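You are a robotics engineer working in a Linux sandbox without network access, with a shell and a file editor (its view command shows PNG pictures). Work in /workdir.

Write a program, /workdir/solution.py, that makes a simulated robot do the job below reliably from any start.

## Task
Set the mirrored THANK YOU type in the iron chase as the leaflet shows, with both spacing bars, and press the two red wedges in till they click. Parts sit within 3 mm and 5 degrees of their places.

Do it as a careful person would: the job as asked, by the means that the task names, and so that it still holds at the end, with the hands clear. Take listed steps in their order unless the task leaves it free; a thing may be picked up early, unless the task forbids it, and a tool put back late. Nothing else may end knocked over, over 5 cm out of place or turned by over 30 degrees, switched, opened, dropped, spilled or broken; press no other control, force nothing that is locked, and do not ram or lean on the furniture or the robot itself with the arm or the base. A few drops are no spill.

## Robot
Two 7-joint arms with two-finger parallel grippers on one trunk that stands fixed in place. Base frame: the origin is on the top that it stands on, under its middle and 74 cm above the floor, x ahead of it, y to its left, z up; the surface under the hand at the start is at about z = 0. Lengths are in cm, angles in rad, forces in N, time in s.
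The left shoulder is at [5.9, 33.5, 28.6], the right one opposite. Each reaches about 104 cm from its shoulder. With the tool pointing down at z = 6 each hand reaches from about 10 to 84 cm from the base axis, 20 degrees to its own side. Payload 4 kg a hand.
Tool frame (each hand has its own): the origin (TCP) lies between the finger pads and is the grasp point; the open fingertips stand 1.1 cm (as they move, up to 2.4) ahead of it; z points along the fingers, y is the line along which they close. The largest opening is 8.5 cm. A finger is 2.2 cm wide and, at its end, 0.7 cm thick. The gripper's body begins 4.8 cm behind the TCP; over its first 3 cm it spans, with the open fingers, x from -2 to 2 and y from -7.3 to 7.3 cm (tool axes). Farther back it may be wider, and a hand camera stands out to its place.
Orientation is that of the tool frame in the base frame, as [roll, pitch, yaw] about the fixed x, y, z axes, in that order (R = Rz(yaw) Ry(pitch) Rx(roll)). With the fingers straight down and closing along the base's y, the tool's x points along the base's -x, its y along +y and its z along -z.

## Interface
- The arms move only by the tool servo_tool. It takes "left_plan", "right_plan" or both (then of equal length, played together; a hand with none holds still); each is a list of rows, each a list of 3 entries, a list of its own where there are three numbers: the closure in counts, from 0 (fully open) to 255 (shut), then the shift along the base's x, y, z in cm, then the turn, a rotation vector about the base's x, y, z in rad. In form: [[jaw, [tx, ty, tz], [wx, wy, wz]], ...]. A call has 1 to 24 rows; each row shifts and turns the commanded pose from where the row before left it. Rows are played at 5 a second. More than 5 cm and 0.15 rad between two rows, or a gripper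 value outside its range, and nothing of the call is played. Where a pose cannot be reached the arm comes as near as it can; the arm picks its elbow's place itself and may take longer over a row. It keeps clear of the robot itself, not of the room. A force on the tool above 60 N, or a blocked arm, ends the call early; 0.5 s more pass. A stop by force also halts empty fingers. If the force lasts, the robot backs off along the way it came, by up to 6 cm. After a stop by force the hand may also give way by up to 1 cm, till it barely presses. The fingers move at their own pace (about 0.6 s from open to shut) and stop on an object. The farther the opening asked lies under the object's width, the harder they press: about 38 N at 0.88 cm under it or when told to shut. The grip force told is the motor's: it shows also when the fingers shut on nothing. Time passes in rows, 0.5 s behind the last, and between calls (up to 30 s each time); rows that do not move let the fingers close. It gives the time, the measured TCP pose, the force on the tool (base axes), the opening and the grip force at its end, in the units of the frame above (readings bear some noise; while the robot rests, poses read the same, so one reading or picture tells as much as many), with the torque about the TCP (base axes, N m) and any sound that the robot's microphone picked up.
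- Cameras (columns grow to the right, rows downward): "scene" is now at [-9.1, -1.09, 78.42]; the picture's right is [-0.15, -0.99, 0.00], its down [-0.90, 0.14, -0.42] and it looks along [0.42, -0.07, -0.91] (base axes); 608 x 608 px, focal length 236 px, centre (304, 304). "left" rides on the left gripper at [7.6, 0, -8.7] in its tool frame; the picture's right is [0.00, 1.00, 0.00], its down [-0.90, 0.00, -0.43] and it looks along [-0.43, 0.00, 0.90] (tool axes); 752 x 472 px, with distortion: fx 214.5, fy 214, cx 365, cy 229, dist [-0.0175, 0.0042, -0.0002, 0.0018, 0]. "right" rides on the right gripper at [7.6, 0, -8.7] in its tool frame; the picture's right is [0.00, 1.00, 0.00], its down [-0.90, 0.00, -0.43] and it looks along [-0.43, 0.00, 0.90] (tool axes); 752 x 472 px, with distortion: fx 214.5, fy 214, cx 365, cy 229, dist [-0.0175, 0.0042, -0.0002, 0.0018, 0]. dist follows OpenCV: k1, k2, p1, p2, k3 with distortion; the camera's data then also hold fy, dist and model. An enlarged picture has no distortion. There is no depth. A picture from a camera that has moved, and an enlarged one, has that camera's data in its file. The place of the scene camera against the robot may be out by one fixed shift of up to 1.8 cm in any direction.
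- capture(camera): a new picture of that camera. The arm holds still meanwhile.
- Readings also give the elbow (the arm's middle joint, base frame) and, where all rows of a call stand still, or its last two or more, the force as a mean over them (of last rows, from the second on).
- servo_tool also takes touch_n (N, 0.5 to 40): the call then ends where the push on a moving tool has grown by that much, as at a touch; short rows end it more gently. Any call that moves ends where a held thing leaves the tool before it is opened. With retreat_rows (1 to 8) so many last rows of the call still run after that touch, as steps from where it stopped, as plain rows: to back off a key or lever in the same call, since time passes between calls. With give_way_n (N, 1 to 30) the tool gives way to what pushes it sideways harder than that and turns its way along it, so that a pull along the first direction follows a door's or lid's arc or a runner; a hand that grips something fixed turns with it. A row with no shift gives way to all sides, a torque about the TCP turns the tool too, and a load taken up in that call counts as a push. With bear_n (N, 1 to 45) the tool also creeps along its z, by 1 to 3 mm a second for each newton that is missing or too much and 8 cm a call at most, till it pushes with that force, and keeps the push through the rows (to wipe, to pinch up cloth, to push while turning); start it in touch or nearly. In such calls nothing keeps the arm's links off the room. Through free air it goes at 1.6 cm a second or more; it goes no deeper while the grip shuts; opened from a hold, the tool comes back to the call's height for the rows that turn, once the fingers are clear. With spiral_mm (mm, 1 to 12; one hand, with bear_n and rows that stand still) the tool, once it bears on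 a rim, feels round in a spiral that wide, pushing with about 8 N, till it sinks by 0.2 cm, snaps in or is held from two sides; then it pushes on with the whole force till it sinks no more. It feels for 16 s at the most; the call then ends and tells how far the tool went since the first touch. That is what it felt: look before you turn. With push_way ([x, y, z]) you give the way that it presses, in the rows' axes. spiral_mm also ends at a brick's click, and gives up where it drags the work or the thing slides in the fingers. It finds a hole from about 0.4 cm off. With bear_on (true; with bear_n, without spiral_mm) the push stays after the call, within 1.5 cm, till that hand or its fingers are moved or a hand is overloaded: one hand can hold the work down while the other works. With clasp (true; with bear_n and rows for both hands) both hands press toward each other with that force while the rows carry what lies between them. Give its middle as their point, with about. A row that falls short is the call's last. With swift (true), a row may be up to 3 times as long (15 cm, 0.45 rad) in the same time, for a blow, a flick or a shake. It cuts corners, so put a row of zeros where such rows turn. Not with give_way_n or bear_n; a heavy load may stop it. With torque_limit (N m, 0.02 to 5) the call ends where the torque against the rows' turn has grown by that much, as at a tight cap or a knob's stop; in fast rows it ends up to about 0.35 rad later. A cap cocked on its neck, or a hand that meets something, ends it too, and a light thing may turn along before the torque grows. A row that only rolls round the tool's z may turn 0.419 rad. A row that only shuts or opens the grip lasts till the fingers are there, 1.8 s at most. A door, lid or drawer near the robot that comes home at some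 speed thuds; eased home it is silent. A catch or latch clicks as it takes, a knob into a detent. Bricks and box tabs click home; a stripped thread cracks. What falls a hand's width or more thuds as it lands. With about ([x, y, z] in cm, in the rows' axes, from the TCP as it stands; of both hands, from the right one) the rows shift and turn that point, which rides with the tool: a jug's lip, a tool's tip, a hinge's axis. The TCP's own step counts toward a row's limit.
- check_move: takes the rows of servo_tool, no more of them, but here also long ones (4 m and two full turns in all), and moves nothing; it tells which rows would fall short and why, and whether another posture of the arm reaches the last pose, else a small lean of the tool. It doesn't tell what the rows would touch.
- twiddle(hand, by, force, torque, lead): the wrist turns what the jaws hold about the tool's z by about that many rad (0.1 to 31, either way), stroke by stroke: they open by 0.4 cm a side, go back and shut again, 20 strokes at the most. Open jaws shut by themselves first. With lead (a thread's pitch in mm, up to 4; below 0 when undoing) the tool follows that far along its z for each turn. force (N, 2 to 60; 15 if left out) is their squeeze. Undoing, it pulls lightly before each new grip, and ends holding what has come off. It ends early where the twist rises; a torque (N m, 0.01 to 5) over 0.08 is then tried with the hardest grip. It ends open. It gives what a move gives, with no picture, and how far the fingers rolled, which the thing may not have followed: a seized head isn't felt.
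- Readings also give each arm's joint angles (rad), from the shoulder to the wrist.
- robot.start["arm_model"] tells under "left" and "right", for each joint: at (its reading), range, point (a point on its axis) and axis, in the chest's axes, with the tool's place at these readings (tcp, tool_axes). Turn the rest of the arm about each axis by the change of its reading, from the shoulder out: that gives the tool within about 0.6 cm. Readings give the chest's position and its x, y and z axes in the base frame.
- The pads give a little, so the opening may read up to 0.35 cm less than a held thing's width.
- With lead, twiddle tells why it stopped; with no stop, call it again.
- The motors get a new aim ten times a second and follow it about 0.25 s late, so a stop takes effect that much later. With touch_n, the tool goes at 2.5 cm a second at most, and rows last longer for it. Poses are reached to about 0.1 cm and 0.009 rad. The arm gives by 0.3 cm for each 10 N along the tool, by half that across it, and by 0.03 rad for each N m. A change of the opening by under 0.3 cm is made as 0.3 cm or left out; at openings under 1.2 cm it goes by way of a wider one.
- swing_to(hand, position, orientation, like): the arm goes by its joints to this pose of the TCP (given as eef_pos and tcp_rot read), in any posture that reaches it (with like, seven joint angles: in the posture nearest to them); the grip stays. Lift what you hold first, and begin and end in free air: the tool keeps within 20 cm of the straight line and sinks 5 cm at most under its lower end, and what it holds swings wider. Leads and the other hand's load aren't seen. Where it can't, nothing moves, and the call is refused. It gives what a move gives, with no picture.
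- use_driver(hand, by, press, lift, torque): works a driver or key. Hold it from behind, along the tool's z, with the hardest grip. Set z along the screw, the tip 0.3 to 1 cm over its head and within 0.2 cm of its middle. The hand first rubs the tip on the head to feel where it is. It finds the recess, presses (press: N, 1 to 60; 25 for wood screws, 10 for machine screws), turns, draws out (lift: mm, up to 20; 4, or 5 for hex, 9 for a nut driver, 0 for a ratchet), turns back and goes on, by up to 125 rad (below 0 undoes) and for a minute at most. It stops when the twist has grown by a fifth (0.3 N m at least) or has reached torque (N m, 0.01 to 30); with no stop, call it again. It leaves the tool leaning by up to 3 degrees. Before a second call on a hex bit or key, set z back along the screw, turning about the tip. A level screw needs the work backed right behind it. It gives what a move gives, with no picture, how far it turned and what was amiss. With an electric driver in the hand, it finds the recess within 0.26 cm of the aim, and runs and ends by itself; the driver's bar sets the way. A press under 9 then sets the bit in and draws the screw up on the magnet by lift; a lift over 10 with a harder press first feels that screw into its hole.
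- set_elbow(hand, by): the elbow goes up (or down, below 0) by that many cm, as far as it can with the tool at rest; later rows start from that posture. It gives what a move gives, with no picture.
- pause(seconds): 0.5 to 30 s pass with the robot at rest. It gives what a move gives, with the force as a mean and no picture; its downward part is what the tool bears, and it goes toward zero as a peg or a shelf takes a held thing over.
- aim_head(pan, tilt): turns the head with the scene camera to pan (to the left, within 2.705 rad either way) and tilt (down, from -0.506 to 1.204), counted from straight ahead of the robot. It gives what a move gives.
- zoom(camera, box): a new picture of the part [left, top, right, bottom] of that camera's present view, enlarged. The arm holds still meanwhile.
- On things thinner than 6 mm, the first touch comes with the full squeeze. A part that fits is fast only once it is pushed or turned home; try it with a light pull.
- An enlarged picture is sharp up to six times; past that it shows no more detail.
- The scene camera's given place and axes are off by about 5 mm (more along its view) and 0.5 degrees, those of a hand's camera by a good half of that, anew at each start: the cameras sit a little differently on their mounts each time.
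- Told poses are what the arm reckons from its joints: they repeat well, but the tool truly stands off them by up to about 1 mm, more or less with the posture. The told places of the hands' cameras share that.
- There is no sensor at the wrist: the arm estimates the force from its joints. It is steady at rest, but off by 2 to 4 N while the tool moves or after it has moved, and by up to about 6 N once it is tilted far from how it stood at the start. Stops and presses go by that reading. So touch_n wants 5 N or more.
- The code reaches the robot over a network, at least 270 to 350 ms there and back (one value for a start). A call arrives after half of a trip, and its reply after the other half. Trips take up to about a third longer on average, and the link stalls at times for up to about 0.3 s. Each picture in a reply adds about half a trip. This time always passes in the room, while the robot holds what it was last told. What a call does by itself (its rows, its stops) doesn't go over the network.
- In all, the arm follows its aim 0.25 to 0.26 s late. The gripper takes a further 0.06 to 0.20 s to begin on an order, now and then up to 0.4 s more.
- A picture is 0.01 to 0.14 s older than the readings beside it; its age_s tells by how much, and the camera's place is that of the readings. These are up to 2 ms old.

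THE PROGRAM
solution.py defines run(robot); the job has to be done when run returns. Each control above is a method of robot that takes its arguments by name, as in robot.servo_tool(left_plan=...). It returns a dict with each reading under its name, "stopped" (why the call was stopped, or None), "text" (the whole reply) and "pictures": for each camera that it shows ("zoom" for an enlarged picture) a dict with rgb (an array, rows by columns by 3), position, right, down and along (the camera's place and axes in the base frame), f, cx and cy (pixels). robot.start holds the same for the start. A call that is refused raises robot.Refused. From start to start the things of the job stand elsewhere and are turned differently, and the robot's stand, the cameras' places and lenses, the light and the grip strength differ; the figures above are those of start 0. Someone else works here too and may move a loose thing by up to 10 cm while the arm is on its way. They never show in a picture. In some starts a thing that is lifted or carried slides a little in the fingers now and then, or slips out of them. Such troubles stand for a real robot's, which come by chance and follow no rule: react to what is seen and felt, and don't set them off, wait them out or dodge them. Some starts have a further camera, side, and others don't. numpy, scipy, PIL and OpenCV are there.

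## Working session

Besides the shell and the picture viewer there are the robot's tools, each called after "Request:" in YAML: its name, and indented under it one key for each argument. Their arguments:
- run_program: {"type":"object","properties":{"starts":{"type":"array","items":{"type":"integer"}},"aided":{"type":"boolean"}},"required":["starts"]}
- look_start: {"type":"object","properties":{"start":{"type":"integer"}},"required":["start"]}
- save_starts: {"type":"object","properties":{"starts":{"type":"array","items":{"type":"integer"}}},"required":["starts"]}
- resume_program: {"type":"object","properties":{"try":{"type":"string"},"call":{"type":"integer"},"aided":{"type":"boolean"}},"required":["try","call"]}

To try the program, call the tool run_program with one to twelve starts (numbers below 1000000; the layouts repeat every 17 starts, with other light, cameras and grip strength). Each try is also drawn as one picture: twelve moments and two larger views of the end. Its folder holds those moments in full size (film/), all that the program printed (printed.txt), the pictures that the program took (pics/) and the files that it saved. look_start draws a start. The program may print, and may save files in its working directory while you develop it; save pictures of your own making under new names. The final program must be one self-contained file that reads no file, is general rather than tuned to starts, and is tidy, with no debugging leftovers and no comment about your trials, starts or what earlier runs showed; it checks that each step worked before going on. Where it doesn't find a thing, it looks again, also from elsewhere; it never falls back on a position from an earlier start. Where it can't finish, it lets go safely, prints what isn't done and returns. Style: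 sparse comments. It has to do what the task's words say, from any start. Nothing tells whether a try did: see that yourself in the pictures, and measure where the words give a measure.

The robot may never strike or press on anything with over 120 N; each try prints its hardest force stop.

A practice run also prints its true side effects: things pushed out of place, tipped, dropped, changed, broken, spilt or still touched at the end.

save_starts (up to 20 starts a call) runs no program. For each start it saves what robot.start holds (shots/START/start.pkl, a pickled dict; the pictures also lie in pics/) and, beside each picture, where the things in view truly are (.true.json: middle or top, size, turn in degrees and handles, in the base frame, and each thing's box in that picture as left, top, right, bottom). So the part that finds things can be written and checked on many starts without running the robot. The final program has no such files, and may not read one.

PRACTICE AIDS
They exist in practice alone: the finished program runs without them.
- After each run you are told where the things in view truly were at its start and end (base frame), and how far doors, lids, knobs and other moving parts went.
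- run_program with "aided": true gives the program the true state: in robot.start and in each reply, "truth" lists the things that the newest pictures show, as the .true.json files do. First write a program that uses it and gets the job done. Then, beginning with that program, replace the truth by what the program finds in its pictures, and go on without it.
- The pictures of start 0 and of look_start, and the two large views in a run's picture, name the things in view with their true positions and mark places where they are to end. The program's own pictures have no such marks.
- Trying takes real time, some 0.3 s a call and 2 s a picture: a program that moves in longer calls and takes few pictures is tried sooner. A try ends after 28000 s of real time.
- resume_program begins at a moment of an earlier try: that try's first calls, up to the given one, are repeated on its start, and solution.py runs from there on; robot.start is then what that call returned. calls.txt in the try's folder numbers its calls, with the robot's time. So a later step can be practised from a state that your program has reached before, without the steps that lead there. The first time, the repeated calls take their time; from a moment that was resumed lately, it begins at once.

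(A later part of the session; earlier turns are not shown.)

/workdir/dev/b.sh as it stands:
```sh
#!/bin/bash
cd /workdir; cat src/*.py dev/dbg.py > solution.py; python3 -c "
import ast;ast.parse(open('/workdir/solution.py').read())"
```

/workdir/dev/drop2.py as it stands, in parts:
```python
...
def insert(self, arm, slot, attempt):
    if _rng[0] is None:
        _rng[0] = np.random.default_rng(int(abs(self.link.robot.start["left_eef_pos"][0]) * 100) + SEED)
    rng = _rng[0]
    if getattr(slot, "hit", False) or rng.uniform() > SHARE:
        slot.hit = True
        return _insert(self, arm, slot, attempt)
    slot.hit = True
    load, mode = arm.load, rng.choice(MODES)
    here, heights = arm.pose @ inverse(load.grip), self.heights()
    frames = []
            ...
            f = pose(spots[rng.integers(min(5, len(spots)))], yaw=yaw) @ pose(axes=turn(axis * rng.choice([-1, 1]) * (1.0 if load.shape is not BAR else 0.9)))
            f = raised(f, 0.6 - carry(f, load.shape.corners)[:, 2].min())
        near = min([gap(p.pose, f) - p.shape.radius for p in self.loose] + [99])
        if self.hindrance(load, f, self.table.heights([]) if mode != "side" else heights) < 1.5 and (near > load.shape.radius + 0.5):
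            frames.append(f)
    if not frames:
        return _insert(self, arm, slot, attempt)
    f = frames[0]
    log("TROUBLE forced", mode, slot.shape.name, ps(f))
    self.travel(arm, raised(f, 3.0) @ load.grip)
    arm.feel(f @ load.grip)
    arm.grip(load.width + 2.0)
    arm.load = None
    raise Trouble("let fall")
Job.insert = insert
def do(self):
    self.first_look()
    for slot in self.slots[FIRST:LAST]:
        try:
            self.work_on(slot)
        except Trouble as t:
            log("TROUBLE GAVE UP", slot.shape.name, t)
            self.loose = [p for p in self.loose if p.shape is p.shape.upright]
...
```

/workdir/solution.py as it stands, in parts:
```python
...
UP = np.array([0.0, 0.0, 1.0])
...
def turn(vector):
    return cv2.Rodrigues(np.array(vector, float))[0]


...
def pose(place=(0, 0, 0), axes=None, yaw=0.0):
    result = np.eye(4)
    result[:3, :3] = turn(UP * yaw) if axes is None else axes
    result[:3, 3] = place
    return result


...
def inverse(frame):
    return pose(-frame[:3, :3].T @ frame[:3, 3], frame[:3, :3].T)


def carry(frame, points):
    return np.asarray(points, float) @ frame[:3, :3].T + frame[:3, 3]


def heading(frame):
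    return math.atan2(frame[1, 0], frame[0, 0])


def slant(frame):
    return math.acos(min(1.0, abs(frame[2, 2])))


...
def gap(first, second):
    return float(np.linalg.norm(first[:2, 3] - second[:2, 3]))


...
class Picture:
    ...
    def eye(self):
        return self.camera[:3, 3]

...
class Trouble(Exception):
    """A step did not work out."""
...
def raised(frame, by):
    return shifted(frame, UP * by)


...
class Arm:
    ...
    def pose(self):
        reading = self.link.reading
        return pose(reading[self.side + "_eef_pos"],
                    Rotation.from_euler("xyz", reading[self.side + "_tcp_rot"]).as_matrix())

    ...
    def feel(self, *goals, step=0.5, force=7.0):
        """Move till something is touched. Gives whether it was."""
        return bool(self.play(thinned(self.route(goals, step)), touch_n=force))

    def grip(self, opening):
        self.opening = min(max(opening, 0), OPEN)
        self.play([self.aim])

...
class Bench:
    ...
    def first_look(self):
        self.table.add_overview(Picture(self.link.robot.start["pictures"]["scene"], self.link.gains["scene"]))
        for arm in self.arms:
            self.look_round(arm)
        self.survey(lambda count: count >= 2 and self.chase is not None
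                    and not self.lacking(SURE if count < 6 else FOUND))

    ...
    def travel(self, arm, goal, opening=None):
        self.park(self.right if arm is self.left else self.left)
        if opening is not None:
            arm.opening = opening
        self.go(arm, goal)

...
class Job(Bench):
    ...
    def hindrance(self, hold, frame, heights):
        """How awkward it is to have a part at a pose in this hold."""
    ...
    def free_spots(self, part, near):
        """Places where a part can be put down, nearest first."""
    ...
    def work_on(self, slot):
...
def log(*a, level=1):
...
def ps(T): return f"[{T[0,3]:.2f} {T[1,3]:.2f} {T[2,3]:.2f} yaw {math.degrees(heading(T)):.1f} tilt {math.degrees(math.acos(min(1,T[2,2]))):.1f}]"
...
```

Request:
run_program:
  starts: [300,310,303]

```text
start 300: the program ran to its end; ended at 773 s after 509 calls; force stops 0; side effects: none; picture: runs/041_start300/film.png
truly, at the start (base frame, cm): iron chase middle [32.8, 62.5, 0.9], turned -94.0 degrees; letter t block middle [18.6, 52.3, 1.2], turned -71.0 degrees; letter h block middle [55.2, 83.1, 1.2], turned 68.0 degrees; letter a block middle [33.9, 34.8, 1.2], turned 100.0 degrees; letter n block middle [13.7, 76.3, 1.2], turned -150.0 degrees; letter k block middle [12.5, 51.4, 1.2], turned -99.0 degrees; star block middle [48.6, 70.8, 1.2], turned 106.0 degrees; letter y block middle [47.8, 36.7, 1.2], turned 143.0 degrees; letter o block middle [29.5, 83.7, 1.2], turned -49.0 degrees; letter u block middle [27.6, 40.8, 1.2], turned -120.0 degrees; heart block middle [24.5, 48.9, 1.2], turned -95.0 degrees; spacing bar middle [12.8, 83.2, 0.7], turned 172.0 degrees; spacing bar middle [31.7, 77.1, 0.7], turned -8.0 degrees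; red wedge middle [18.2, 45.1, 1.1], turned 36.0 degrees; red wedge middle [33.8, 41.3, 1.1], turned 163.0 degrees; stamp handle middle [42.0, 10.0, 3.8], turned 90.0 degrees
truly, at the end (base frame, cm): iron chase middle [32.8, 62.5, 0.9], turned -94.0 degrees; letter t block middle [37.1, 56.9, 2.0], turned -94.0 degrees; letter h block middle [37.2, 59.4, 2.0], turned 86.0 degrees; letter a block middle [37.4, 62.1, 2.0], turned -94.0 degrees; letter n block middle [37.6, 64.9, 2.0], turned -94.0 degrees; letter k block middle [37.8, 67.4, 2.0], turned -94.0 degrees; star block middle [32.1, 57.4, 2.0], turned -94.0 degrees; letter y block middle [32.3, 60.0, 2.0], turned -94.0 degrees; letter o block middle [32.4, 62.7, 2.0], turned -94.0 degrees; letter u block middle [32.6, 65.2, 2.0], turned -94.0 degrees; heart block middle [32.8, 67.7, 2.0], turned -94.0 degrees; spacing bar middle [34.9, 62.3, 1.5], turned 86.0 degrees; spacing bar middle [29.9, 62.7, 1.5], turned 86.0 degrees; red wedge middle [27.5, 59.3, 1.9], turned 86.0 degrees; red wedge middle [28.0, 66.3, 1.9], turned 86.0 degrees; label feeder middle [43.1, -60.5, 3.8], turned -90.0 degrees
Trying again: the A is not where it was.
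Trying again: stopped in row 5 (left hand): the held thing left the tool; the commanded pose is now the measured one.
Trying again: the bar is not where it was.
The type is set and both wedges have clicked.
 772.6  END []

start 310: the program ran to its end; ended at 837 s after 519 calls; force stops 0; side effects: none; picture: runs/041_start310/film.png
truly, at the start (base frame, cm): iron chase middle [33.2, -4.5, 0.9], turned -90.0 degrees; letter t block middle [31.6, 9.8, 1.2], turned -120.0 degrees; letter h block middle [28.9, 28.7, 1.2], turned -170.0 degrees; letter a block middle [11.7, -20.6, 1.2], turned 134.0 degrees; letter n block middle [47.8, -12.3, 1.2], turned -162.0 degrees; letter k block middle [20.1, 17.8, 1.2], turned -1.0 degrees; star block middle [22.0, 8.6, 1.2], turned 136.0 degrees; letter y block middle [42.8, -21.8, 1.2], turned -42.0 degrees; letter o block middle [44.0, 9.7, 1.2], turned 33.0 degrees; letter u block middle [16.1, -5.9, 1.2], turned 133.0 degrees; heart block middle [15.2, -11.5, 1.2], turned 71.0 degrees; spacing bar middle [12.2, 4.8, 0.7], turned -91.0 degrees; spacing bar middle [43.3, 17.2, 0.7], turned 158.0 degrees; red wedge middle [48.3, 1.4, 1.1], turned 61.0 degrees; red wedge middle [31.5, -19.2, 1.1], turned -172.0 degrees; stamp handle middle [48.0, -39.0, 3.8], turned 90.0 degrees
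truly, at the end (base frame, cm): iron chase middle [33.2, -4.5, 0.9], turned -90.0 degrees; letter t block middle [37.8, -9.7, 2.0], turned -90.0 degrees; letter h block middle [37.8, -7.2, 2.0], turned -90.0 degrees; letter a block middle [37.8, -4.5, 2.0], turned -90.0 degrees; letter n block middle [37.8, -1.8, 2.0], turned -90.0 degrees; letter k block middle [37.8, 0.8, 2.0], turned -90.0 degrees; star block middle [32.8, -9.7, 2.0], turned -90.0 degrees; letter y block middle [32.8, -7.0, 2.0], turned -90.0 degrees; letter o block middle [32.8, -4.3, 2.0], turned 90.0 degrees; letter u block middle [32.8, -1.8, 2.0], turned -90.0 degrees; heart block middle [32.8, 0.7, 2.0], turned -90.0 degrees; spacing bar middle [30.3, -4.5, 1.5], turned -90.0 degrees; spacing bar middle [35.3, -4.5, 1.5], turned 90.0 degrees; red wedge middle [28.2, -8.0, 1.9], turned -90.0 degrees; red wedge middle [28.2, -1.0, 1.9], turned 90.0 degrees; stamp handle middle [42.0, -50.0, 3.8], turned 90.0 degrees
Trying again: the chase is not where it was.
The type is set and both wedges have clicked.
 837.3  END []

start 303: the program ran to its end; ended at 749 s after 491 calls; force stops 0; side effects: none; picture: runs/041_start303/film.png
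truly, at the start (base frame, cm): iron chase middle [28.2, 45.5, 0.9], turned -90.0 degrees; letter t block middle [26.3, 22.4, 1.2], turned -104.0 degrees; letter h block middle [30.1, 68.7, 1.2], turned 38.0 degrees; letter a block middle [15.1, 33.0, 1.2], turned -147.0 degrees; letter n block middle [18.2, 80.1, 1.2], turned 136.0 degrees; letter k block middle [36.9, 80.0, 1.2], turned -20.0 degrees; star block middle [32.0, 62.6, 1.2], turned -172.0 degrees; letter y block middle [37.0, 64.8, 1.2], turned 148.0 degrees; letter o block middle [10.0, 49.0, 1.2], turned 42.0 degrees; letter u block middle [40.8, 45.6, 1.2], turned 144.0 degrees; heart block middle [14.1, 58.7, 1.2], turned -15.0 degrees; spacing bar middle [46.5, 71.1, 0.7], turned 145.0 degrees; spacing bar middle [19.3, 67.3, 0.7], turned -151.0 degrees; red wedge middle [16.4, 40.4, 1.1], turned 134.0 degrees; red wedge middle [42.4, 63.0, 1.1], turned -80.0 degrees; stamp handle middle [37.0, 5.5, 3.8], turned 90.0 degrees
truly, at the end (base frame, cm): iron chase middle [28.2, 45.5, 0.9], turned -90.0 degrees; letter t block middle [32.8, 40.2, 2.0], turned -90.0 degrees; letter h block middle [32.8, 42.7, 2.0], turned 90.0 degrees; letter a block middle [32.8, 45.4, 2.0], turned -90.0 degrees; letter n block middle [32.8, 48.2, 2.0], turned 90.0 degrees; letter k block middle [32.8, 50.8, 2.0], turned -90.0 degrees; star block middle [27.8, 40.4, 2.0], turned -90.0 degrees; letter y block middle [27.8, 43.0, 2.0], turned -90.0 degrees; letter o block middle [27.8, 45.7, 2.0], turned 90.0 degrees; letter u block middle [27.8, 48.2, 2.0], turned -90.0 degrees; heart block middle [27.8, 50.7, 2.0], turned -90.0 degrees; spacing bar middle [25.3, 45.5, 1.5], turned 90.0 degrees; spacing bar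 middle [30.3, 45.5, 1.5], turned -90.0 degrees; red wedge middle [23.1, 42.0, 1.9], turned 90.0 degrees; red wedge middle [23.1, 49.0, 1.9], turned 90.0 degrees; label feeder middle [38.1, -70.5, 3.8], turned -90.0 degrees
Trying again: there is no clear way.
Trying again: the chase is out of reach.
The type is set and both wedges have clicked.
 748.5  END []
```

```bash
cd /workdir; cat > dev/drop3.py <<'E'

class Done(Exception): pass
_rng = [None]
def truth(self):
    t = self.link.reading.get("truth") or []
    return [x for x in t if "wedge" in str(x.get("name", x))]
def insert(self, arm, slot, attempt):
    rng, load = _rng[0], arm.load
    if slot.hit:
        log("TROUBLE-OK upright again")
        self.put_aside(arm)
        raise Done()
    slot.hit = True
    mode = rng.choice(MODES)
    here, heights = arm.pose @ inverse(load.grip), self.heights()
    frames = []
    for _ in range(80):
        yaw = heading(here) + rng.uniform(-1.2, 1.2)
        if mode == "rim":
            side, along = rng.integers(4), rng.uniform(-7, 7)
            p = carry(self.chase @ pose(yaw=side * math.pi / 2), (along, 8.2 + rng.uniform(0.1, 1.0), 0))
            f = pose(p + UP * 3.3, yaw=yaw)
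        elif mode == "in":
            f = pose(carry(self.chase, (rng.uniform(-4, 4), rng.uniform(-4, 4), 0)), yaw=yaw) @ pose(axes=turn(load.grip[:3, 1] * rng.choice([-1, 1]) * 1.0))
            f = raised(f, 2.2 - carry(f, load.shape.corners)[:, 2].min())
        else:
            spots = self.free_spots(load.part, here[:3, 3])
            f = pose(spots[rng.integers(min(5, len(spots)))], yaw=yaw) @ pose(axes=turn(load.grip[:3, 1] * rng.choice([-1, 1]) * 1.15))
            f = raised(f, rng.choice([0.5, 2.5]) - carry(f, load.shape.corners)[:, 2].min())
        near = min([gap(p.pose, f) - p.shape.radius for p in self.loose] + [99])
        if self.hindrance(load, f, self.table.heights([]) if mode != "side" else heights) < 1.5 and (near > load.shape.radius + 0.5):
            frames.append(f)
    if not frames:
        log("TROUBLE-OK no frame", mode)
        self.put_aside(arm)
        raise Done()
    f = frames[0]
    self.wrong = rng.uniform() < WRONG
    log("TROUBLE forced", mode, slot.shape.name, ps(f), "wrong" if self.wrong else "")
    self.travel(arm, raised(f, 3.0) @ load.grip)
    arm.feel(f @ load.grip)
    arm.grip(load.width + 2.0)
    arm.load = None
    raise Trouble("let fall")
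Job.insert = insert
_aside = Job.put_aside
def put_aside(self, arm, stance=np.eye(4)):
    if getattr(self, "wrong", False) and slant(stance) > 0.1:
        self.wrong = False
        s = pose(axes=stance[:3, :3].T)
        stance = raised(s, -carry(s, arm.load.shape.corners)[:, 2].min())
        log("TROUBLE forced wrong roll")
    return _aside(self, arm, stance)
Job.put_aside = put_aside
def do(self):
    _rng[0] = np.random.default_rng(int(abs(self.link.robot.start["left_eef_pos"][0]) * 100) + SEED)
    self.first_look()
    for n in range(COUNT):
        slot = self.slots[12]
        slot.hit = False
        try:
            self.work_on(slot)
        except Done:
            pass
        except Trouble as t:
            log("TROUBLE GAVE UP", slot.shape.name, t)
            return
Job.do = do
E
bash dev/b.sh; (echo 'SEED, MODES, WRONG, COUNT = 1, ["side", "side", "rim", "in"], 0.5, 5'; cat dev/drop3.py) >> solution.py; python3 -c "import ast;ast.parse(open('solution.py').read())"
```

```text
(no output)
```

Request:
run_program:
  starts: [300,310,303,305]

```text
start 300: the program ran to its end; ended at 888 s after 662 calls; force stops 0; side effects: none; picture: runs/042_start300/film.png
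truly, at the start (base frame, cm): iron chase middle [32.8, 62.5, 0.9], turned -94.0 degrees; letter t block middle [18.6, 52.3, 1.2], turned -71.0 degrees; letter h block middle [55.2, 83.1, 1.2], turned 68.0 degrees; letter a block middle [33.9, 34.8, 1.2], turned 100.0 degrees; letter n block middle [13.7, 76.3, 1.2], turned -150.0 degrees; letter k block middle [12.5, 51.4, 1.2], turned -99.0 degrees; star block middle [48.6, 70.8, 1.2], turned 106.0 degrees; letter y block middle [47.8, 36.7, 1.2], turned 143.0 degrees; letter o block middle [29.5, 83.7, 1.2], turned -49.0 degrees; letter u block middle [27.6, 40.8, 1.2], turned -120.0 degrees; heart block middle [24.5, 48.9, 1.2], turned -95.0 degrees; spacing bar middle [12.8, 83.2, 0.7], turned 172.0 degrees; spacing bar middle [31.7, 77.1, 0.7], turned -8.0 degrees; red wedge middle [18.2, 45.1, 1.1], turned 36.0 degrees; red wedge middle [33.8, 41.3, 1.1], turned 163.0 degrees; stamp handle middle [42.0, 10.0, 3.8], turned 90.0 degrees
truly, at the end (base frame, cm): iron chase middle [32.8, 62.5, 0.9], turned -94.0 degrees; letter t block middle [18.6, 52.3, 1.2], turned -71.0 degrees; letter h block middle [55.2, 83.1, 1.2], turned 68.0 degrees; letter a block middle [33.9, 34.8, 1.2], turned 100.0 degrees; letter n block middle [13.7, 76.3, 1.2], turned -150.0 degrees; letter k block middle [12.5, 51.4, 1.2], turned -99.0 degrees; star block middle [48.6, 70.8, 1.2], turned 106.0 degrees; letter y block middle [47.8, 36.7, 1.2], turned 143.0 degrees; letter o block middle [29.5, 83.7, 1.2], turned -49.0 degrees; letter u block middle [27.6, 40.8, 1.2], turned -120.0 degrees; heart block middle [24.5, 48.9, 1.2], turned -95.0 degrees; spacing bar middle [12.8, 83.2, 0.7], turned 172.0 degrees; spacing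 bar middle [31.7, 77.1, 0.7], turned -8.0 degrees; red wedge middle [19.1, 43.9, 1.1], turned 36.0 degrees; red wedge middle [39.1, 43.9, 1.1], turned -26.0 degrees; label feeder middle [43.1, -60.5, 3.8], turned -90.0 degrees
Trying again: let fall.
Trying again: the wedge has moved.
Trying again: something stands in the way.
Trying again: the wedge is not where it was.
Trying again: the wedge has moved.
Trying again: let fall.
Trying again: let fall.
Trying again: stopped in row 13 (left hand): the arm was blocked (hand on something outside); the commanded pose is now the measured one.
Trying again: there is no clear way.
Trying again: there is no clear way.
Trying again: there is no clear way.
Trying again: there is no clear way.
Trying again: there is no clear way.
Trying again: there is no clear way.
Trying again: there is no clear way.
Trying again: there is no clear way.
Trying again: there is no clear way.
Trying again: there is no clear way.
Trying again: there is no clear way.
Trying again: there is no clear way.
Trying again: there is no clear way.
Trying again: there is no clear way.
Not set: K, N, A, H, T, bar, heart, U, O, Y, star, bar, wedge, wedge.
 888.2  END ['K', 'N', 'A', 'H', 'T', 'bar', 'heart', 'U', 'O', 'Y', 'star', 'bar', 'wedge', 'wedge']

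start 310: the program ran to its end; ended at 880 s after 529 calls; force stops 0; side effects: none; picture: runs/042_start310/film.png
truly, at the start (base frame, cm): iron chase middle [33.2, -4.5, 0.9], turned -90.0 degrees; letter t block middle [31.6, 9.8, 1.2], turned -120.0 degrees; letter h block middle [28.9, 28.7, 1.2], turned -170.0 degrees; letter a block middle [11.7, -20.6, 1.2], turned 134.0 degrees; letter n block middle [47.8, -12.3, 1.2], turned -162.0 degrees; letter k block middle [20.1, 17.8, 1.2], turned -1.0 degrees; star block middle [22.0, 8.6, 1.2], turned 136.0 degrees; letter y block middle [42.8, -21.8, 1.2], turned -42.0 degrees; letter o block middle [44.0, 9.7, 1.2], turned 33.0 degrees; letter u block middle [16.1, -5.9, 1.2], turned 133.0 degrees; heart block middle [15.2, -11.5, 1.2], turned 71.0 degrees; spacing bar middle [12.2, 4.8, 0.7], turned -91.0 degrees; spacing bar middle [43.3, 17.2, 0.7], turned 158.0 degrees; red wedge middle [48.3, 1.4, 1.1], turned 61.0 degrees; red wedge middle [31.5, -19.2, 1.1], turned -172.0 degrees; stamp handle middle [48.0, -39.0, 3.8], turned 90.0 degrees
truly, at the end (base frame, cm): iron chase middle [33.2, -4.5, 0.9], turned -90.0 degrees; letter t block middle [31.6, 9.8, 1.2], turned -120.0 degrees; letter h block middle [28.9, 28.7, 1.2], turned -170.0 degrees; letter a block middle [11.7, -20.6, 1.2], turned 134.0 degrees; letter n block middle [47.8, -12.3, 1.2], turned -162.0 degrees; letter k block middle [20.1, 17.8, 1.2], turned -1.0 degrees; star block middle [22.0, 8.6, 1.2], turned 136.0 degrees; letter y block middle [42.8, -21.8, 1.2], turned -42.0 degrees; letter o block middle [44.0, 9.7, 1.2], turned 33.0 degrees; letter u block middle [16.1, -5.9, 1.2], turned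 133.0 degrees; heart block middle [15.2, -11.5, 1.2], turned 71.0 degrees; spacing bar middle [12.2, 4.8, 0.7], turned -91.0 degrees; spacing bar middle [43.3, 17.2, 0.7], turned 158.0 degrees; red wedge middle [48.3, 1.4, 1.1], turned 61.0 degrees; red wedge middle [27.0, 16.0, 1.1], turned 47.0 degrees; stamp handle middle [42.0, -50.0, 3.8], turned 90.0 degrees
Trying again: let fall.
Trying again: the wedge has moved.
Trying again: the wedge has moved.
Trying again: let fall.
Trying again: the wedge is not where it was.
Trying again: let fall.
Trying again: let fall.
Trying again: something stands in the way.
Trying again: let fall.
Trying again: the arm fell short.
Not set: K, N, A, H, T, bar, heart, U, O, Y, star, bar, wedge, wedge.
 880.3  END ['K', 'N', 'A', 'H', 'T', 'bar', 'heart', 'U', 'O', 'Y', 'star', 'bar', 'wedge', 'wedge']

start 303: the program ran to its end; ended at 640 s after 404 calls; force stops 0; side effects: none; picture: runs/042_start303/film.png
truly, at the start (base frame, cm): iron chase middle [28.2, 45.5, 0.9], turned -90.0 degrees; letter t block middle [26.3, 22.4, 1.2], turned -104.0 degrees; letter h block middle [30.1, 68.7, 1.2], turned 38.0 degrees; letter a block middle [15.1, 33.0, 1.2], turned -147.0 degrees; letter n block middle [18.2, 80.1, 1.2], turned 136.0 degrees; letter k block middle [36.9, 80.0, 1.2], turned -20.0 degrees; star block middle [32.0, 62.6, 1.2], turned -172.0 degrees; letter y block middle [37.0, 64.8, 1.2], turned 148.0 degrees; letter o block middle [10.0, 49.0, 1.2], turned 42.0 degrees; letter u block middle [40.8, 45.6, 1.2], turned 144.0 degrees; heart block middle [14.1, 58.7, 1.2], turned -15.0 degrees; spacing bar middle [46.5, 71.1, 0.7], turned 145.0 degrees; spacing bar middle [19.3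, 67.3, 0.7], turned -151.0 degrees; red wedge middle [16.4, 40.4, 1.1], turned 134.0 degrees; red wedge middle [42.4, 63.0, 1.1], turned -80.0 degrees; stamp handle middle [37.0, 5.5, 3.8], turned 90.0 degrees
truly, at the end (base frame, cm): iron chase middle [28.2, 45.5, 0.9], turned -90.0 degrees; letter t block middle [26.3, 22.4, 1.2], turned -104.0 degrees; letter h block middle [30.1, 68.7, 1.2], turned 38.0 degrees; letter a block middle [15.1, 33.0, 1.2], turned -147.0 degrees; letter n block middle [18.2, 80.1, 1.2], turned 136.0 degrees; letter k block middle [36.9, 80.0, 1.2], turned -20.0 degrees; star block middle [32.0, 62.6, 1.2], turned -172.0 degrees; letter y block middle [37.0, 64.8, 1.2], turned 148.0 degrees; letter o block middle [10.0, 49.0, 1.2], turned 42.0 degrees; letter u block middle [40.8, 45.6, 1.2], turned 144.0 degrees; heart block middle [14.1, 58.7, 1.2], turned -15.0 degrees; spacing bar middle [46.5, 71.1, 0.7], turned 145.0 degrees; spacing bar middle [19.3, 67.3, 0.7], turned -151.0 degrees; red wedge middle [16.4, 40.4, 1.1], turned 134.0 degrees; red wedge middle [25.0, 75.9, 1.1], turned -94.0 degrees; label feeder middle [38.1, -70.5, 3.8], turned -90.0 degrees
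Trying again: let fall.
Trying again: stopped in row 9 (left hand): the arm was blocked (forearm on something outside); the commanded pose is now the measured one.
Trying again: the wedge is not where it was.
Trying again: let fall.
Trying again: let fall.
Trying again: the chase is out of reach.
Not set: K, N, A, H, T, bar, heart, U, O, Y, star, bar, wedge, wedge.
 639.5  END ['K', 'N', 'A', 'H', 'T', 'bar', 'heart', 'U', 'O', 'Y', 'star', 'bar', 'wedge', 'wedge']

start 305: the program ran to its end; ended at 1271 s after 777 calls; force stops 0; side effects: none; picture: runs/042_start305/film.png
truly, at the start (base frame, cm): iron chase middle [19.1, -6.6, 0.9], turned -9.0 degrees; letter t block middle [28.6, -22.7, 1.2], turned -46.0 degrees; letter h block middle [39.3, -15.3, 1.2], turned -123.0 degrees; letter a block middle [49.5, -16.9, 1.2], turned 136.0 degrees; letter n block middle [13.5, 26.2, 1.2], turned -40.0 degrees; letter k block middle [39.9, 6.6, 1.2], turned 104.0 degrees; star block middle [32.7, 20.8, 1.2], turned -40.0 degrees; letter y block middle [23.0, -27.2, 1.2], turned -9.0 degrees; letter o block middle [46.1, 30.4, 1.2], turned 64.0 degrees; letter u block middle [20.7, -21.3, 1.2], turned 0.0 degrees; heart block middle [32.0, 6.9, 1.2], turned -173.0 degrees; spacing bar middle [38.8, 22.4, 0.7], turned 96.0 degrees; spacing bar middle [48.1, 12.2, 0.7], turned 112.0 degrees; red wedge middle [39.4, -5.3, 1.1], turned -118.0 degrees; red wedge middle [45.7, -3.5, 1.1], turned -58.0 degrees; stamp handle middle [48.0, -39.0, 3.8], turned 90.0 degrees
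truly, at the end (base frame, cm): iron chase middle [19.1, -6.6, 0.9], turned -9.0 degrees; letter t block middle [28.6, -22.7, 1.2], turned -46.0 degrees; letter h block middle [39.3, -15.3, 1.2], turned -123.0 degrees; letter a block middle [49.5, -16.9, 1.2], turned 136.0 degrees; letter n block middle [13.5, 26.2, 1.2], turned -40.0 degrees; letter k block middle [39.9, 6.6, 1.2], turned 104.0 degrees; star block middle [32.7, 20.8, 1.2], turned -40.0 degrees; letter y block middle [23.0, -27.2, 1.2], turned -9.0 degrees; letter o block middle [46.2, 30.4, 1.2], turned 64.0 degrees; letter u block middle [20.7, -21.3, 1.2], turned 0.0 degrees; heart block middle [32.0, 6.9, 1.2], turned -173.0 degrees; spacing bar middle [38.8, 22.4, 0.7], turned 96.0 degrees; spacing bar middle [48.1, 12.2, 0.7], turned 112.0 degrees; red wedge middle [39.0, -7.9, 1.1], turned 127.0 degrees; red wedge middle [31.3, -7.0, 1.1], turned 121.0 degrees; stamp handle middle [42.0, -50.0, 3.8], turned 90.0 degrees
Trying again: let fall.
Trying again: the wedge is not where it was.
Trying again: there is no clear way.
Trying again: the wedge has moved.
Trying again: let fall.
Trying again: stopped in row 13 (left hand): the arm was blocked (hand on something outside); the commanded pose is now the measured one.
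Trying again: the wedge is not where it was.
Trying again: the wedge has moved.
Trying again: let fall.
Trying again: stopped in row 8 (left hand): the arm was blocked (upper arm on something outside); the commanded pose is now the measured one.
Trying again: the wedge is not where it was.
Trying again: the wedge has moved.
Trying again: the wedge is not where it was.
Trying again: let fall.
Trying again: let fall.
Trying again: the wedge is not where it was.
Trying again: the wedge is not where it was.
Trying again: the wedge has moved.
Trying again: the wedge has moved.
Trying again: the wedge is not where it was.
Trying again: the wedge has moved.
Not set: K, N, A, H, T, bar, heart, U, O, Y, star, bar, wedge, wedge.
1271.1  END ['K', 'N', 'A', 'H', 'T', 'bar', 'heart', 'U', 'O', 'Y', 'star', 'bar', 'wedge', 'wedge']
```

```bash
cd /workdir; for s in 300 303; do echo == $s; grep -E "TROUBLE|ROLL|TUMBLED|check:|stop:|gone|PLAN|found wedge|ELBOW|close" runs/042_start$s/log.txt | cut -c1-200 | head -70; done
```

```text
== 300
   6   0.0    found wedge [17.41 44.71 0.00 yaw 35.8 tilt 0.0] 0.85 
  12   0.0    found wedge [33.90 41.17 0.00 yaw -17.4 tilt 0.0] 0.95 
  46  66.6  PLAN wedge ('left', 1, 0.0) cost 1.5 [33.90 41.17 0.00 yaw -17.4 tilt 0.0] 
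  67  99.9  PLAN wedge ('left', 1, 0.0) cost 0.0 [33.90 41.17 0.00 yaw -17.4 tilt 0.0] 
  74 112.4~   close wedge [33.70 41.35 0.00 yaw -17.4 tilt 0.0] 1.0
  77 117.8  TROUBLE forced rim wedge [41.78 61.28 3.30 yaw -72.0 tilt 0.0] wrong
  82 126.7  TROUBLE let fall
  90 132.1    found wedge [42.52 61.67 0.71 yaw -115.8 tilt 14.4] 0.93 TUMBLED [3.  2.2 2.4]
  90 132.1  ROLL wedge [3.  2.2 2.4] ('left', 1, 0.15) [42.52 61.67 0.71 yaw -115.8 tilt 14.4] 29.9
  98 150.0~   close wedge [43.05 61.51 0.10 yaw -115.2 tilt 11.6] 1.0
  98 150.0  TROUBLE the wedge has moved
 111 167.0  ROLL wedge [3.  2.2 2.4] ('left', 1, 0.6) [43.05 61.51 0.10 yaw -115.2 tilt 11.6] 11.8
 119 182.0~   close wedge [43.04 61.44 0.09 yaw -115.5 tilt 11.7] 0.99
 122 188.3  TROUBLE forced wrong roll
 132 208.6     stop: stopped in row 4 (left hand): the arm was blocked (hand on something outside); the commanded pose is now the m [0.2, 2.7, -2.6]
 132 208.6  TROUBLE something stands in the way
 140 223.3  ROLL wedge [3.  2.2 2.4] ('left', 1, -0.75) [41.00 48.00 0.00 yaw -160.2 tilt 0.0] 4.4
 141 223.3     check: left hand would fall short: row 23, 24 (row 23: joint 6, 7 at its end (1 is at the shoulder); short by 0.1 cm and 0.052 rad; another posture of the arm reaches the last pose)
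 142 223.3     check: left hand would fall short: row 23, 24 (row 23: joint 6, 7 at its end (1 is at the shoulder); short by 0.7 cm and 0.087 rad; another posture of the arm reaches the last pose)
 153 242.0    gone ('wedge', 0.6416791677474976)
 153 242.0  TROUBLE the wedge is not where it was
 157 248.1     check: left hand would fall short: row 1 (row 1: joint 6, 7 at its end (1 is at the shoulder); short by 1.6 cm and 0.0 rad; another posture of the arm reaches the last pose)
 158 248.1     check: left hand would fall short: row 1 (row 1: joint 6, 7 at its end (1 is at the shoulder); short by 1.6 cm and 0.0 rad; another posture of the arm reaches the last pose)
 159 248.1     check: left hand would fall short: row 1 (row 1: joint 6, 7 at its end (1 is at the shoulder); short by 1.6 cm and 0.0 rad; another posture of the arm reaches the last pose)
 160 248.1     check: left hand would fall short: row 1 (row 1: joint 6, 7 at its end (1 is at the shoulder); short by 1.6 cm and 0.0 rad; another posture of the arm reaches the last pose)
 168 260.7    found wedge [41.06 47.99 0.00 yaw -160.6 tilt 0.0] 0.97 TUMBLED [3.  2.2 2.4]
 169 260.7  ROLL wedge [3.  2.2 2.4] ('left', 1, -0.6) [41.06 47.99 0.00 yaw -160.6 tilt 0.0] 7.9
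 170 260.7     check: left hand would fall short: row 16 (row 16: joint 6, 7 at its end (1 is at the shoulder); short by 0.3 cm and 0.052 rad; another posture of the arm reaches the last pose)
 171 260.7     check: left hand would fall short: row 17 (row 17: joint 6, 7 at its end (1 is at the shoulder); short by 0.3 cm and 0.052 rad; another posture of the arm reaches the last pose)
 172 260.7     check: left hand would fall short: row 19, 20 (row 19: joint 6, 7 at its end (1 is at the shoulder); short by 0.4 cm and 0.052 rad; another posture of the arm reaches the last pose)
 173 260.7     check: left hand would fall short: row 21, 22 (row 21: joint 6, 7 at its end (1 is at the shoulder); short by 0.4 cm and 0.052 rad; another posture of the arm reaches the last pose)
 182 276.2~   close wedge [41.16 48.13 0.14 yaw -160.1 tilt 12.1] 0.72
 182 276.2  TROUBLE the wedge has moved
 186 283.0     check: left hand would fall short: row 1 (row 1: joint 6, 7 at its end (1 is at the shoulder); short by 0.9 cm and 0.0 rad; another posture of the arm reaches the last pose)
 187 283.0     check: left hand would fall short: row 1 (row 1: joint 6, 7 at its end (1 is at the shoulder); short by 0.9 cm and 0.0 rad; another posture of the arm reaches the last pose)
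 188 283.0     check: left hand would fall short: row 1 (row 1: joint 6, 7 at its end (1 is at the shoulder); short by 0.9 cm and 0.0 rad; another posture of the arm reaches the last pose)
 189 283.0     check: left hand would fall short: row 1 (row 1: joint 6, 7 at its end (1 is at the shoulder); short by 0.9 cm and 0.0 rad; another posture of the arm reaches the last pose)
 203 301.5    found wedge [40.94 48.00 0.00 yaw -160.6 tilt 0.0] 0.99 TUMBLED [3.  2.2 2.4]
 203 301.5  ROLL wedge [3.  2.2 2.4] ('left', 1, 0.6) [40.94 48.00 0.00 yaw -160.6 tilt 0.0] 10.4
 210 315.7~   close wedge [41.03 47.98 0.00 yaw -160.3 tilt 0.0] 0.99
 228 343.5    found wedge [40.21 49.78 0.00 yaw 18.9 tilt 0.0] 0.96 
 229 343.5  PLAN wedge ('left', 0, 0.0) cost 0.5 [40.21 49.78 0.00 yaw -161.1 tilt 0.0] 
 233 350.0~   close wedge [40.22 49.81 0.00 yaw -161.0 tilt 0.0] 1.0
 236 355.3  TROUBLE-OK upright again
 243 365.1  PLAN wedge ('left', 0, -0.3) cost 4.1 [17.41 44.71 0.00 yaw -144.2 tilt 0.0] 
 247 371.1~   close wedge [18.07 45.06 0.00 yaw -144.2 tilt 0.0] 1.0
 250 377.3  TROUBLE-OK no frame side
 257 388.1  PLAN wedge ('left', 0, 0.15) cost 5.4 [41.00 48.00 0.00 yaw -160.9 tilt 0.0] 
 261 393.6~   close wedge [40.97 48.03 0.00 yaw -161.1 tilt 0.0] 1.0
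 264 399.2  TROUBLE forced side wedge [37.00 44.00 3.87 yaw 146.4 tilt 65.9] 
 271 410.8  TROUBLE let fall
 280 422.2    found wedge [39.79 45.25 0.00 yaw -121.4 tilt 0.0] 0.99 TUMBLED [3.  2.2 2.4]
 280 422.2  ROLL wedge [3.  2.2 2.4] ('left', 1, -0.6) [39.79 45.25 0.00 yaw -121.4 tilt 0.0] 9.6
 286 431.5~   close wedge [39.78 45.29 0.00 yaw -121.5 tilt 0.0] 1.0
 308 467.0    found wedge [39.41 44.03 0.00 yaw 13.5 tilt 0.0] 0.74 
 309 467.0    found wedge [39.37 44.00 0.00 yaw 14.0 tilt 0.0] 1.0 
 309 467.0  PLAN wedge ('left', 1, -0.15) cost 3.4 [39.37 44.00 0.00 yaw 14.0 tilt 0.0] 
 315 478.9~   close wedge [39.36 43.96 0.00 yaw 13.4 tilt 0.0] 1.0
 318 484.4  TROUBLE-OK upright again
 325 495.2  PLAN wedge ('left', 1, 0.15) cost 4.4 [39.00 44.00 0.00 yaw 13.5 tilt 0.0] 
 329 499.6~   close wedge [38.93 44.05 0.00 yaw 12.9 tilt 0.0] 0.98
 332 504.9  TROUBLE forced side wedge [41.00 38.00 3.60 yaw 23.7 tilt 65.9] wrong
 339 517.8  TROUBLE let fall
 351 535.3    found wedge [38.85 44.27 0.00 yaw 22.3 tilt 0.0] 1.0 TUMBLED [3.  2.4 2.2]
 351 535.3  ROLL wedge [3.  2.4 2.2] ('left', 1, -0.75) [38.85 44.27 0.00 yaw 22.3 tilt 0.0] 5.2
 359 547.8~   close wedge [38.83 44.19 0.00 yaw 22.1 tilt 0.0] 1.0
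 362 553.4  TROUBLE forced wrong roll
 366 562.9     stop: stopped in row 13 (left hand): the arm was blocked (hand on something outside); the commanded pose is now the  [-0.9, 1.0, -3.3]
 366 562.9  TROUBLE stopped in row 13 (left hand): the arm was blocked (hand on something outside); the commanded pose is now the measured one
 378 583.5  ROLL wedge [3.  2.4 2.2] ('left', 1, -0.75) [39.00 44.00 0.00 yaw -23.2 tilt 0.0] 5.2
== 303
   3   0.0    found wedge [16.40 40.44 0.00 yaw -46.6 tilt 0.0] 0.92 
   7   0.0    found wedge [42.52 62.94 0.00 yaw -80.1 tilt 0.0] 0.97 
  40  54.7  PLAN wedge ('left', 1, -0.15) cost 3.8 [42.52 62.94 0.00 yaw 99.9 tilt 0.0] 
  64  96.3  PLAN wedge ('left', 1, -0.15) cost 2.3 [42.52 62.94 0.00 yaw 99.9 tilt 0.0] 
  68 103.8~   close wedge [42.42 62.98 0.00 yaw 99.6 tilt 0.0] 1.0
  71 109.2  TROUBLE forced side wedge [25.00 76.00 3.60 yaw 94.4 tilt 65.9] wrong
  79 123.2  TROUBLE let fall
  90 139.0    found wedge [30.79 76.42 0.00 yaw -85.9 tilt 0.0] 1.0 TUMBLED [3.  2.4 2.2]
  90 139.0  ROLL wedge [3.  2.4 2.2] ('left', 1, -0.75) [30.79 76.42 0.00 yaw -85.9 tilt 0.0] 5.2
  94 145.9~   close wedge [30.76 76.49 0.00 yaw -86.0 tilt 0.0] 1.0
  97 151.6  TROUBLE forced wrong roll
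 106 169.7     stop: stopped in row 9 (left hand): the arm was blocked (forearm on something outside); the commanded pose is now th [-1.3, 2.8, -1.2]
 106 169.7  TROUBLE stopped in row 9 (left hand): the arm was blocked (forearm on something outside); the commanded pose is now the measured one
 113 181.7  ROLL wedge [3.  2.4 2.2] ('left', 1, -0.75) [23.00 76.00 0.00 yaw -85.9 tilt 0.0] 5.6
 121 194.9~   close wedge [23.11 76.07 0.00 yaw -85.9 tilt 0.0] 1.0
 139 222.4    found wedge [21.43 75.94 0.00 yaw -85.9 tilt 0.0] 0.98 TUMBLED [3.  2.2 2.4]
 139 222.4  ROLL wedge [3.  2.2 2.4] ('left', 1, -0.75) [21.43 75.94 0.00 yaw -85.9 tilt 0.0] 4.0
 144 230.6    gone ('wedge', 0.6150307059288025)
 144 230.6  TROUBLE the wedge is not where it was
 152 240.5    found wedge [21.28 75.87 0.00 yaw -86.2 tilt 0.0] 0.86 TUMBLED [3.  2.2 2.4]
 152 240.5  ROLL wedge [3.  2.2 2.4] ('left', 1, 0.75) [21.28 75.87 0.00 yaw -86.2 tilt 0.0] 7.1
 160 256.5~   close wedge [21.42 75.84 0.00 yaw -85.9 tilt 0.0] 0.98
 181 291.7    found wedge [24.65 76.28 0.00 yaw -86.2 tilt 0.0] 0.99 
 181 291.7  PLAN wedge ('left', 0, -0.15) cost 1.4 [24.65 76.28 0.00 yaw -86.2 tilt 0.0] 
 184 296.8~   close wedge [24.60 76.27 0.00 yaw -86.2 tilt 0.0] 0.99
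 187 302.3  TROUBLE-OK upright again
 194 312.6  PLAN wedge ('left', 1, -0.3) cost 4.1 [25.00 76.00 0.00 yaw -86.3 tilt 0.0] 
 199 319.6~   close wedge [24.99 75.94 0.00 yaw -86.6 tilt 0.0] 1.0
 202 325.0  TROUBLE forced side wedge [29.00 80.00 3.60 yaw -97.7 tilt 65.9] 
 208 336.4  TROUBLE let fall
 216 346.5    found wedge [23.46 82.21 0.00 yaw 55.3 tilt 0.0] 0.94 TUMBLED [3.  2.4 2.2]
 217 346.5  ROLL wedge [3.  2.4 2.2] ('left', 1, -0.45) [23.46 82.21 0.00 yaw 55.3 tilt 0.0] 24.3
 222 355.9~   close wedge [23.40 82.19 0.00 yaw 55.3 tilt 0.0] 1.0
 243 389.5    found wedge [23.46 83.70 0.00 yaw -79.7 tilt 0.0] 0.95 TUMBLED [3.  2.2 2.4]
 244 389.5  ROLL wedge [3.  2.2 2.4] ('left', 1, -0.75) [23.46 83.70 0.00 yaw -79.7 tilt 0.0] 4.0
 248 397.2~   close wedge [23.33 83.72 0.00 yaw -80.0 tilt 0.0] 0.92
 268 426.1    found wedge [23.09 83.60 0.00 yaw -80.0 tilt 0.0] 0.98 
 269 426.1  PLAN wedge ('left', 0, -0.3) cost 6.0 [23.09 83.60 0.00 yaw 100.0 tilt 0.0] 
 278 442.6~   close wedge [23.12 83.54 0.00 yaw 99.9 tilt 0.0] 1.0
 282 449.3  TROUBLE-OK upright again
 290 463.6  PLAN wedge ('left', 0, -0.15) cost 6.9 [25.00 84.00 0.00 yaw -170.3 tilt 0.0] 
 293 466.0~   close wedge [24.96 84.04 0.00 yaw -170.3 tilt 0.0] 0.99
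 296 471.6  TROUBLE forced side wedge [29.00 80.00 3.87 yaw 178.4 tilt 65.9] 
 301 481.2  TROUBLE let fall
 308 489.6    found wedge [24.86 80.14 0.00 yaw -1.7 tilt 0.0] 0.99 TUMBLED [3.  2.4 2.2]
 309 489.6  ROLL wedge [3.  2.4 2.2] ('left', 1, -0.3) [24.86 80.14 0.00 yaw -1.7 tilt 0.0] 34.5
 312 495.1~   close wedge [24.81 80.19 0.00 yaw -1.9 tilt 0.0] 0.98
 331 526.4    found wedge [26.13 76.84 0.00 yaw 42.9 tilt 0.0] 0.96 TUMBLED [3.  2.2 2.4]
 331 526.4  ROLL wedge [3.  2.2 2.4] ('left', 1, -0.45) [26.13 76.84 0.00 yaw 42.9 tilt 0.0] 10.1
 335 533.0~   close wedge [26.06 76.92 0.00 yaw 42.9 tilt 0.0] 1.0
 355 564.1    found wedge [25.30 76.04 0.00 yaw 86.9 tilt 0.0] 1.0 
 355 564.1  PLAN wedge ('left', 1, -0.15) cost 7.4 [25.30 76.04 0.00 yaw -93.1 tilt 0.0] 
 359 570.7~   close wedge [25.32 76.03 0.00 yaw -93.1 tilt 0.0] 1.0
 362 576.2  TROUBLE-OK upright again
 368 585.2  PLAN wedge ('right', 0, 0.45) cost 9.0 [16.40 40.44 0.00 yaw -46.6 tilt 0.0] 
 368 585.2  TROUBLE the chase is out of reach
 374 592.4  PLAN wedge ('left', 1, -0.3) cost 10.1 [25.00 76.00 0.00 yaw -93.2 tilt 0.0] 
 378 598.2~   close wedge [25.01 75.99 0.00 yaw -93.4 tilt 0.0] 0.99
 381 603.5  TROUBLE-OK no frame in
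 387 612.5  PLAN wedge ('left', 0, -0.3) cost 10.6 [25.00 76.00 0.00 yaw -93.6 tilt 0.0] 
 392 619.5~   close wedge [24.99 75.97 0.00 yaw -93.7 tilt 0.0] 0.99
 395 624.9  TROUBLE-OK no frame in
```

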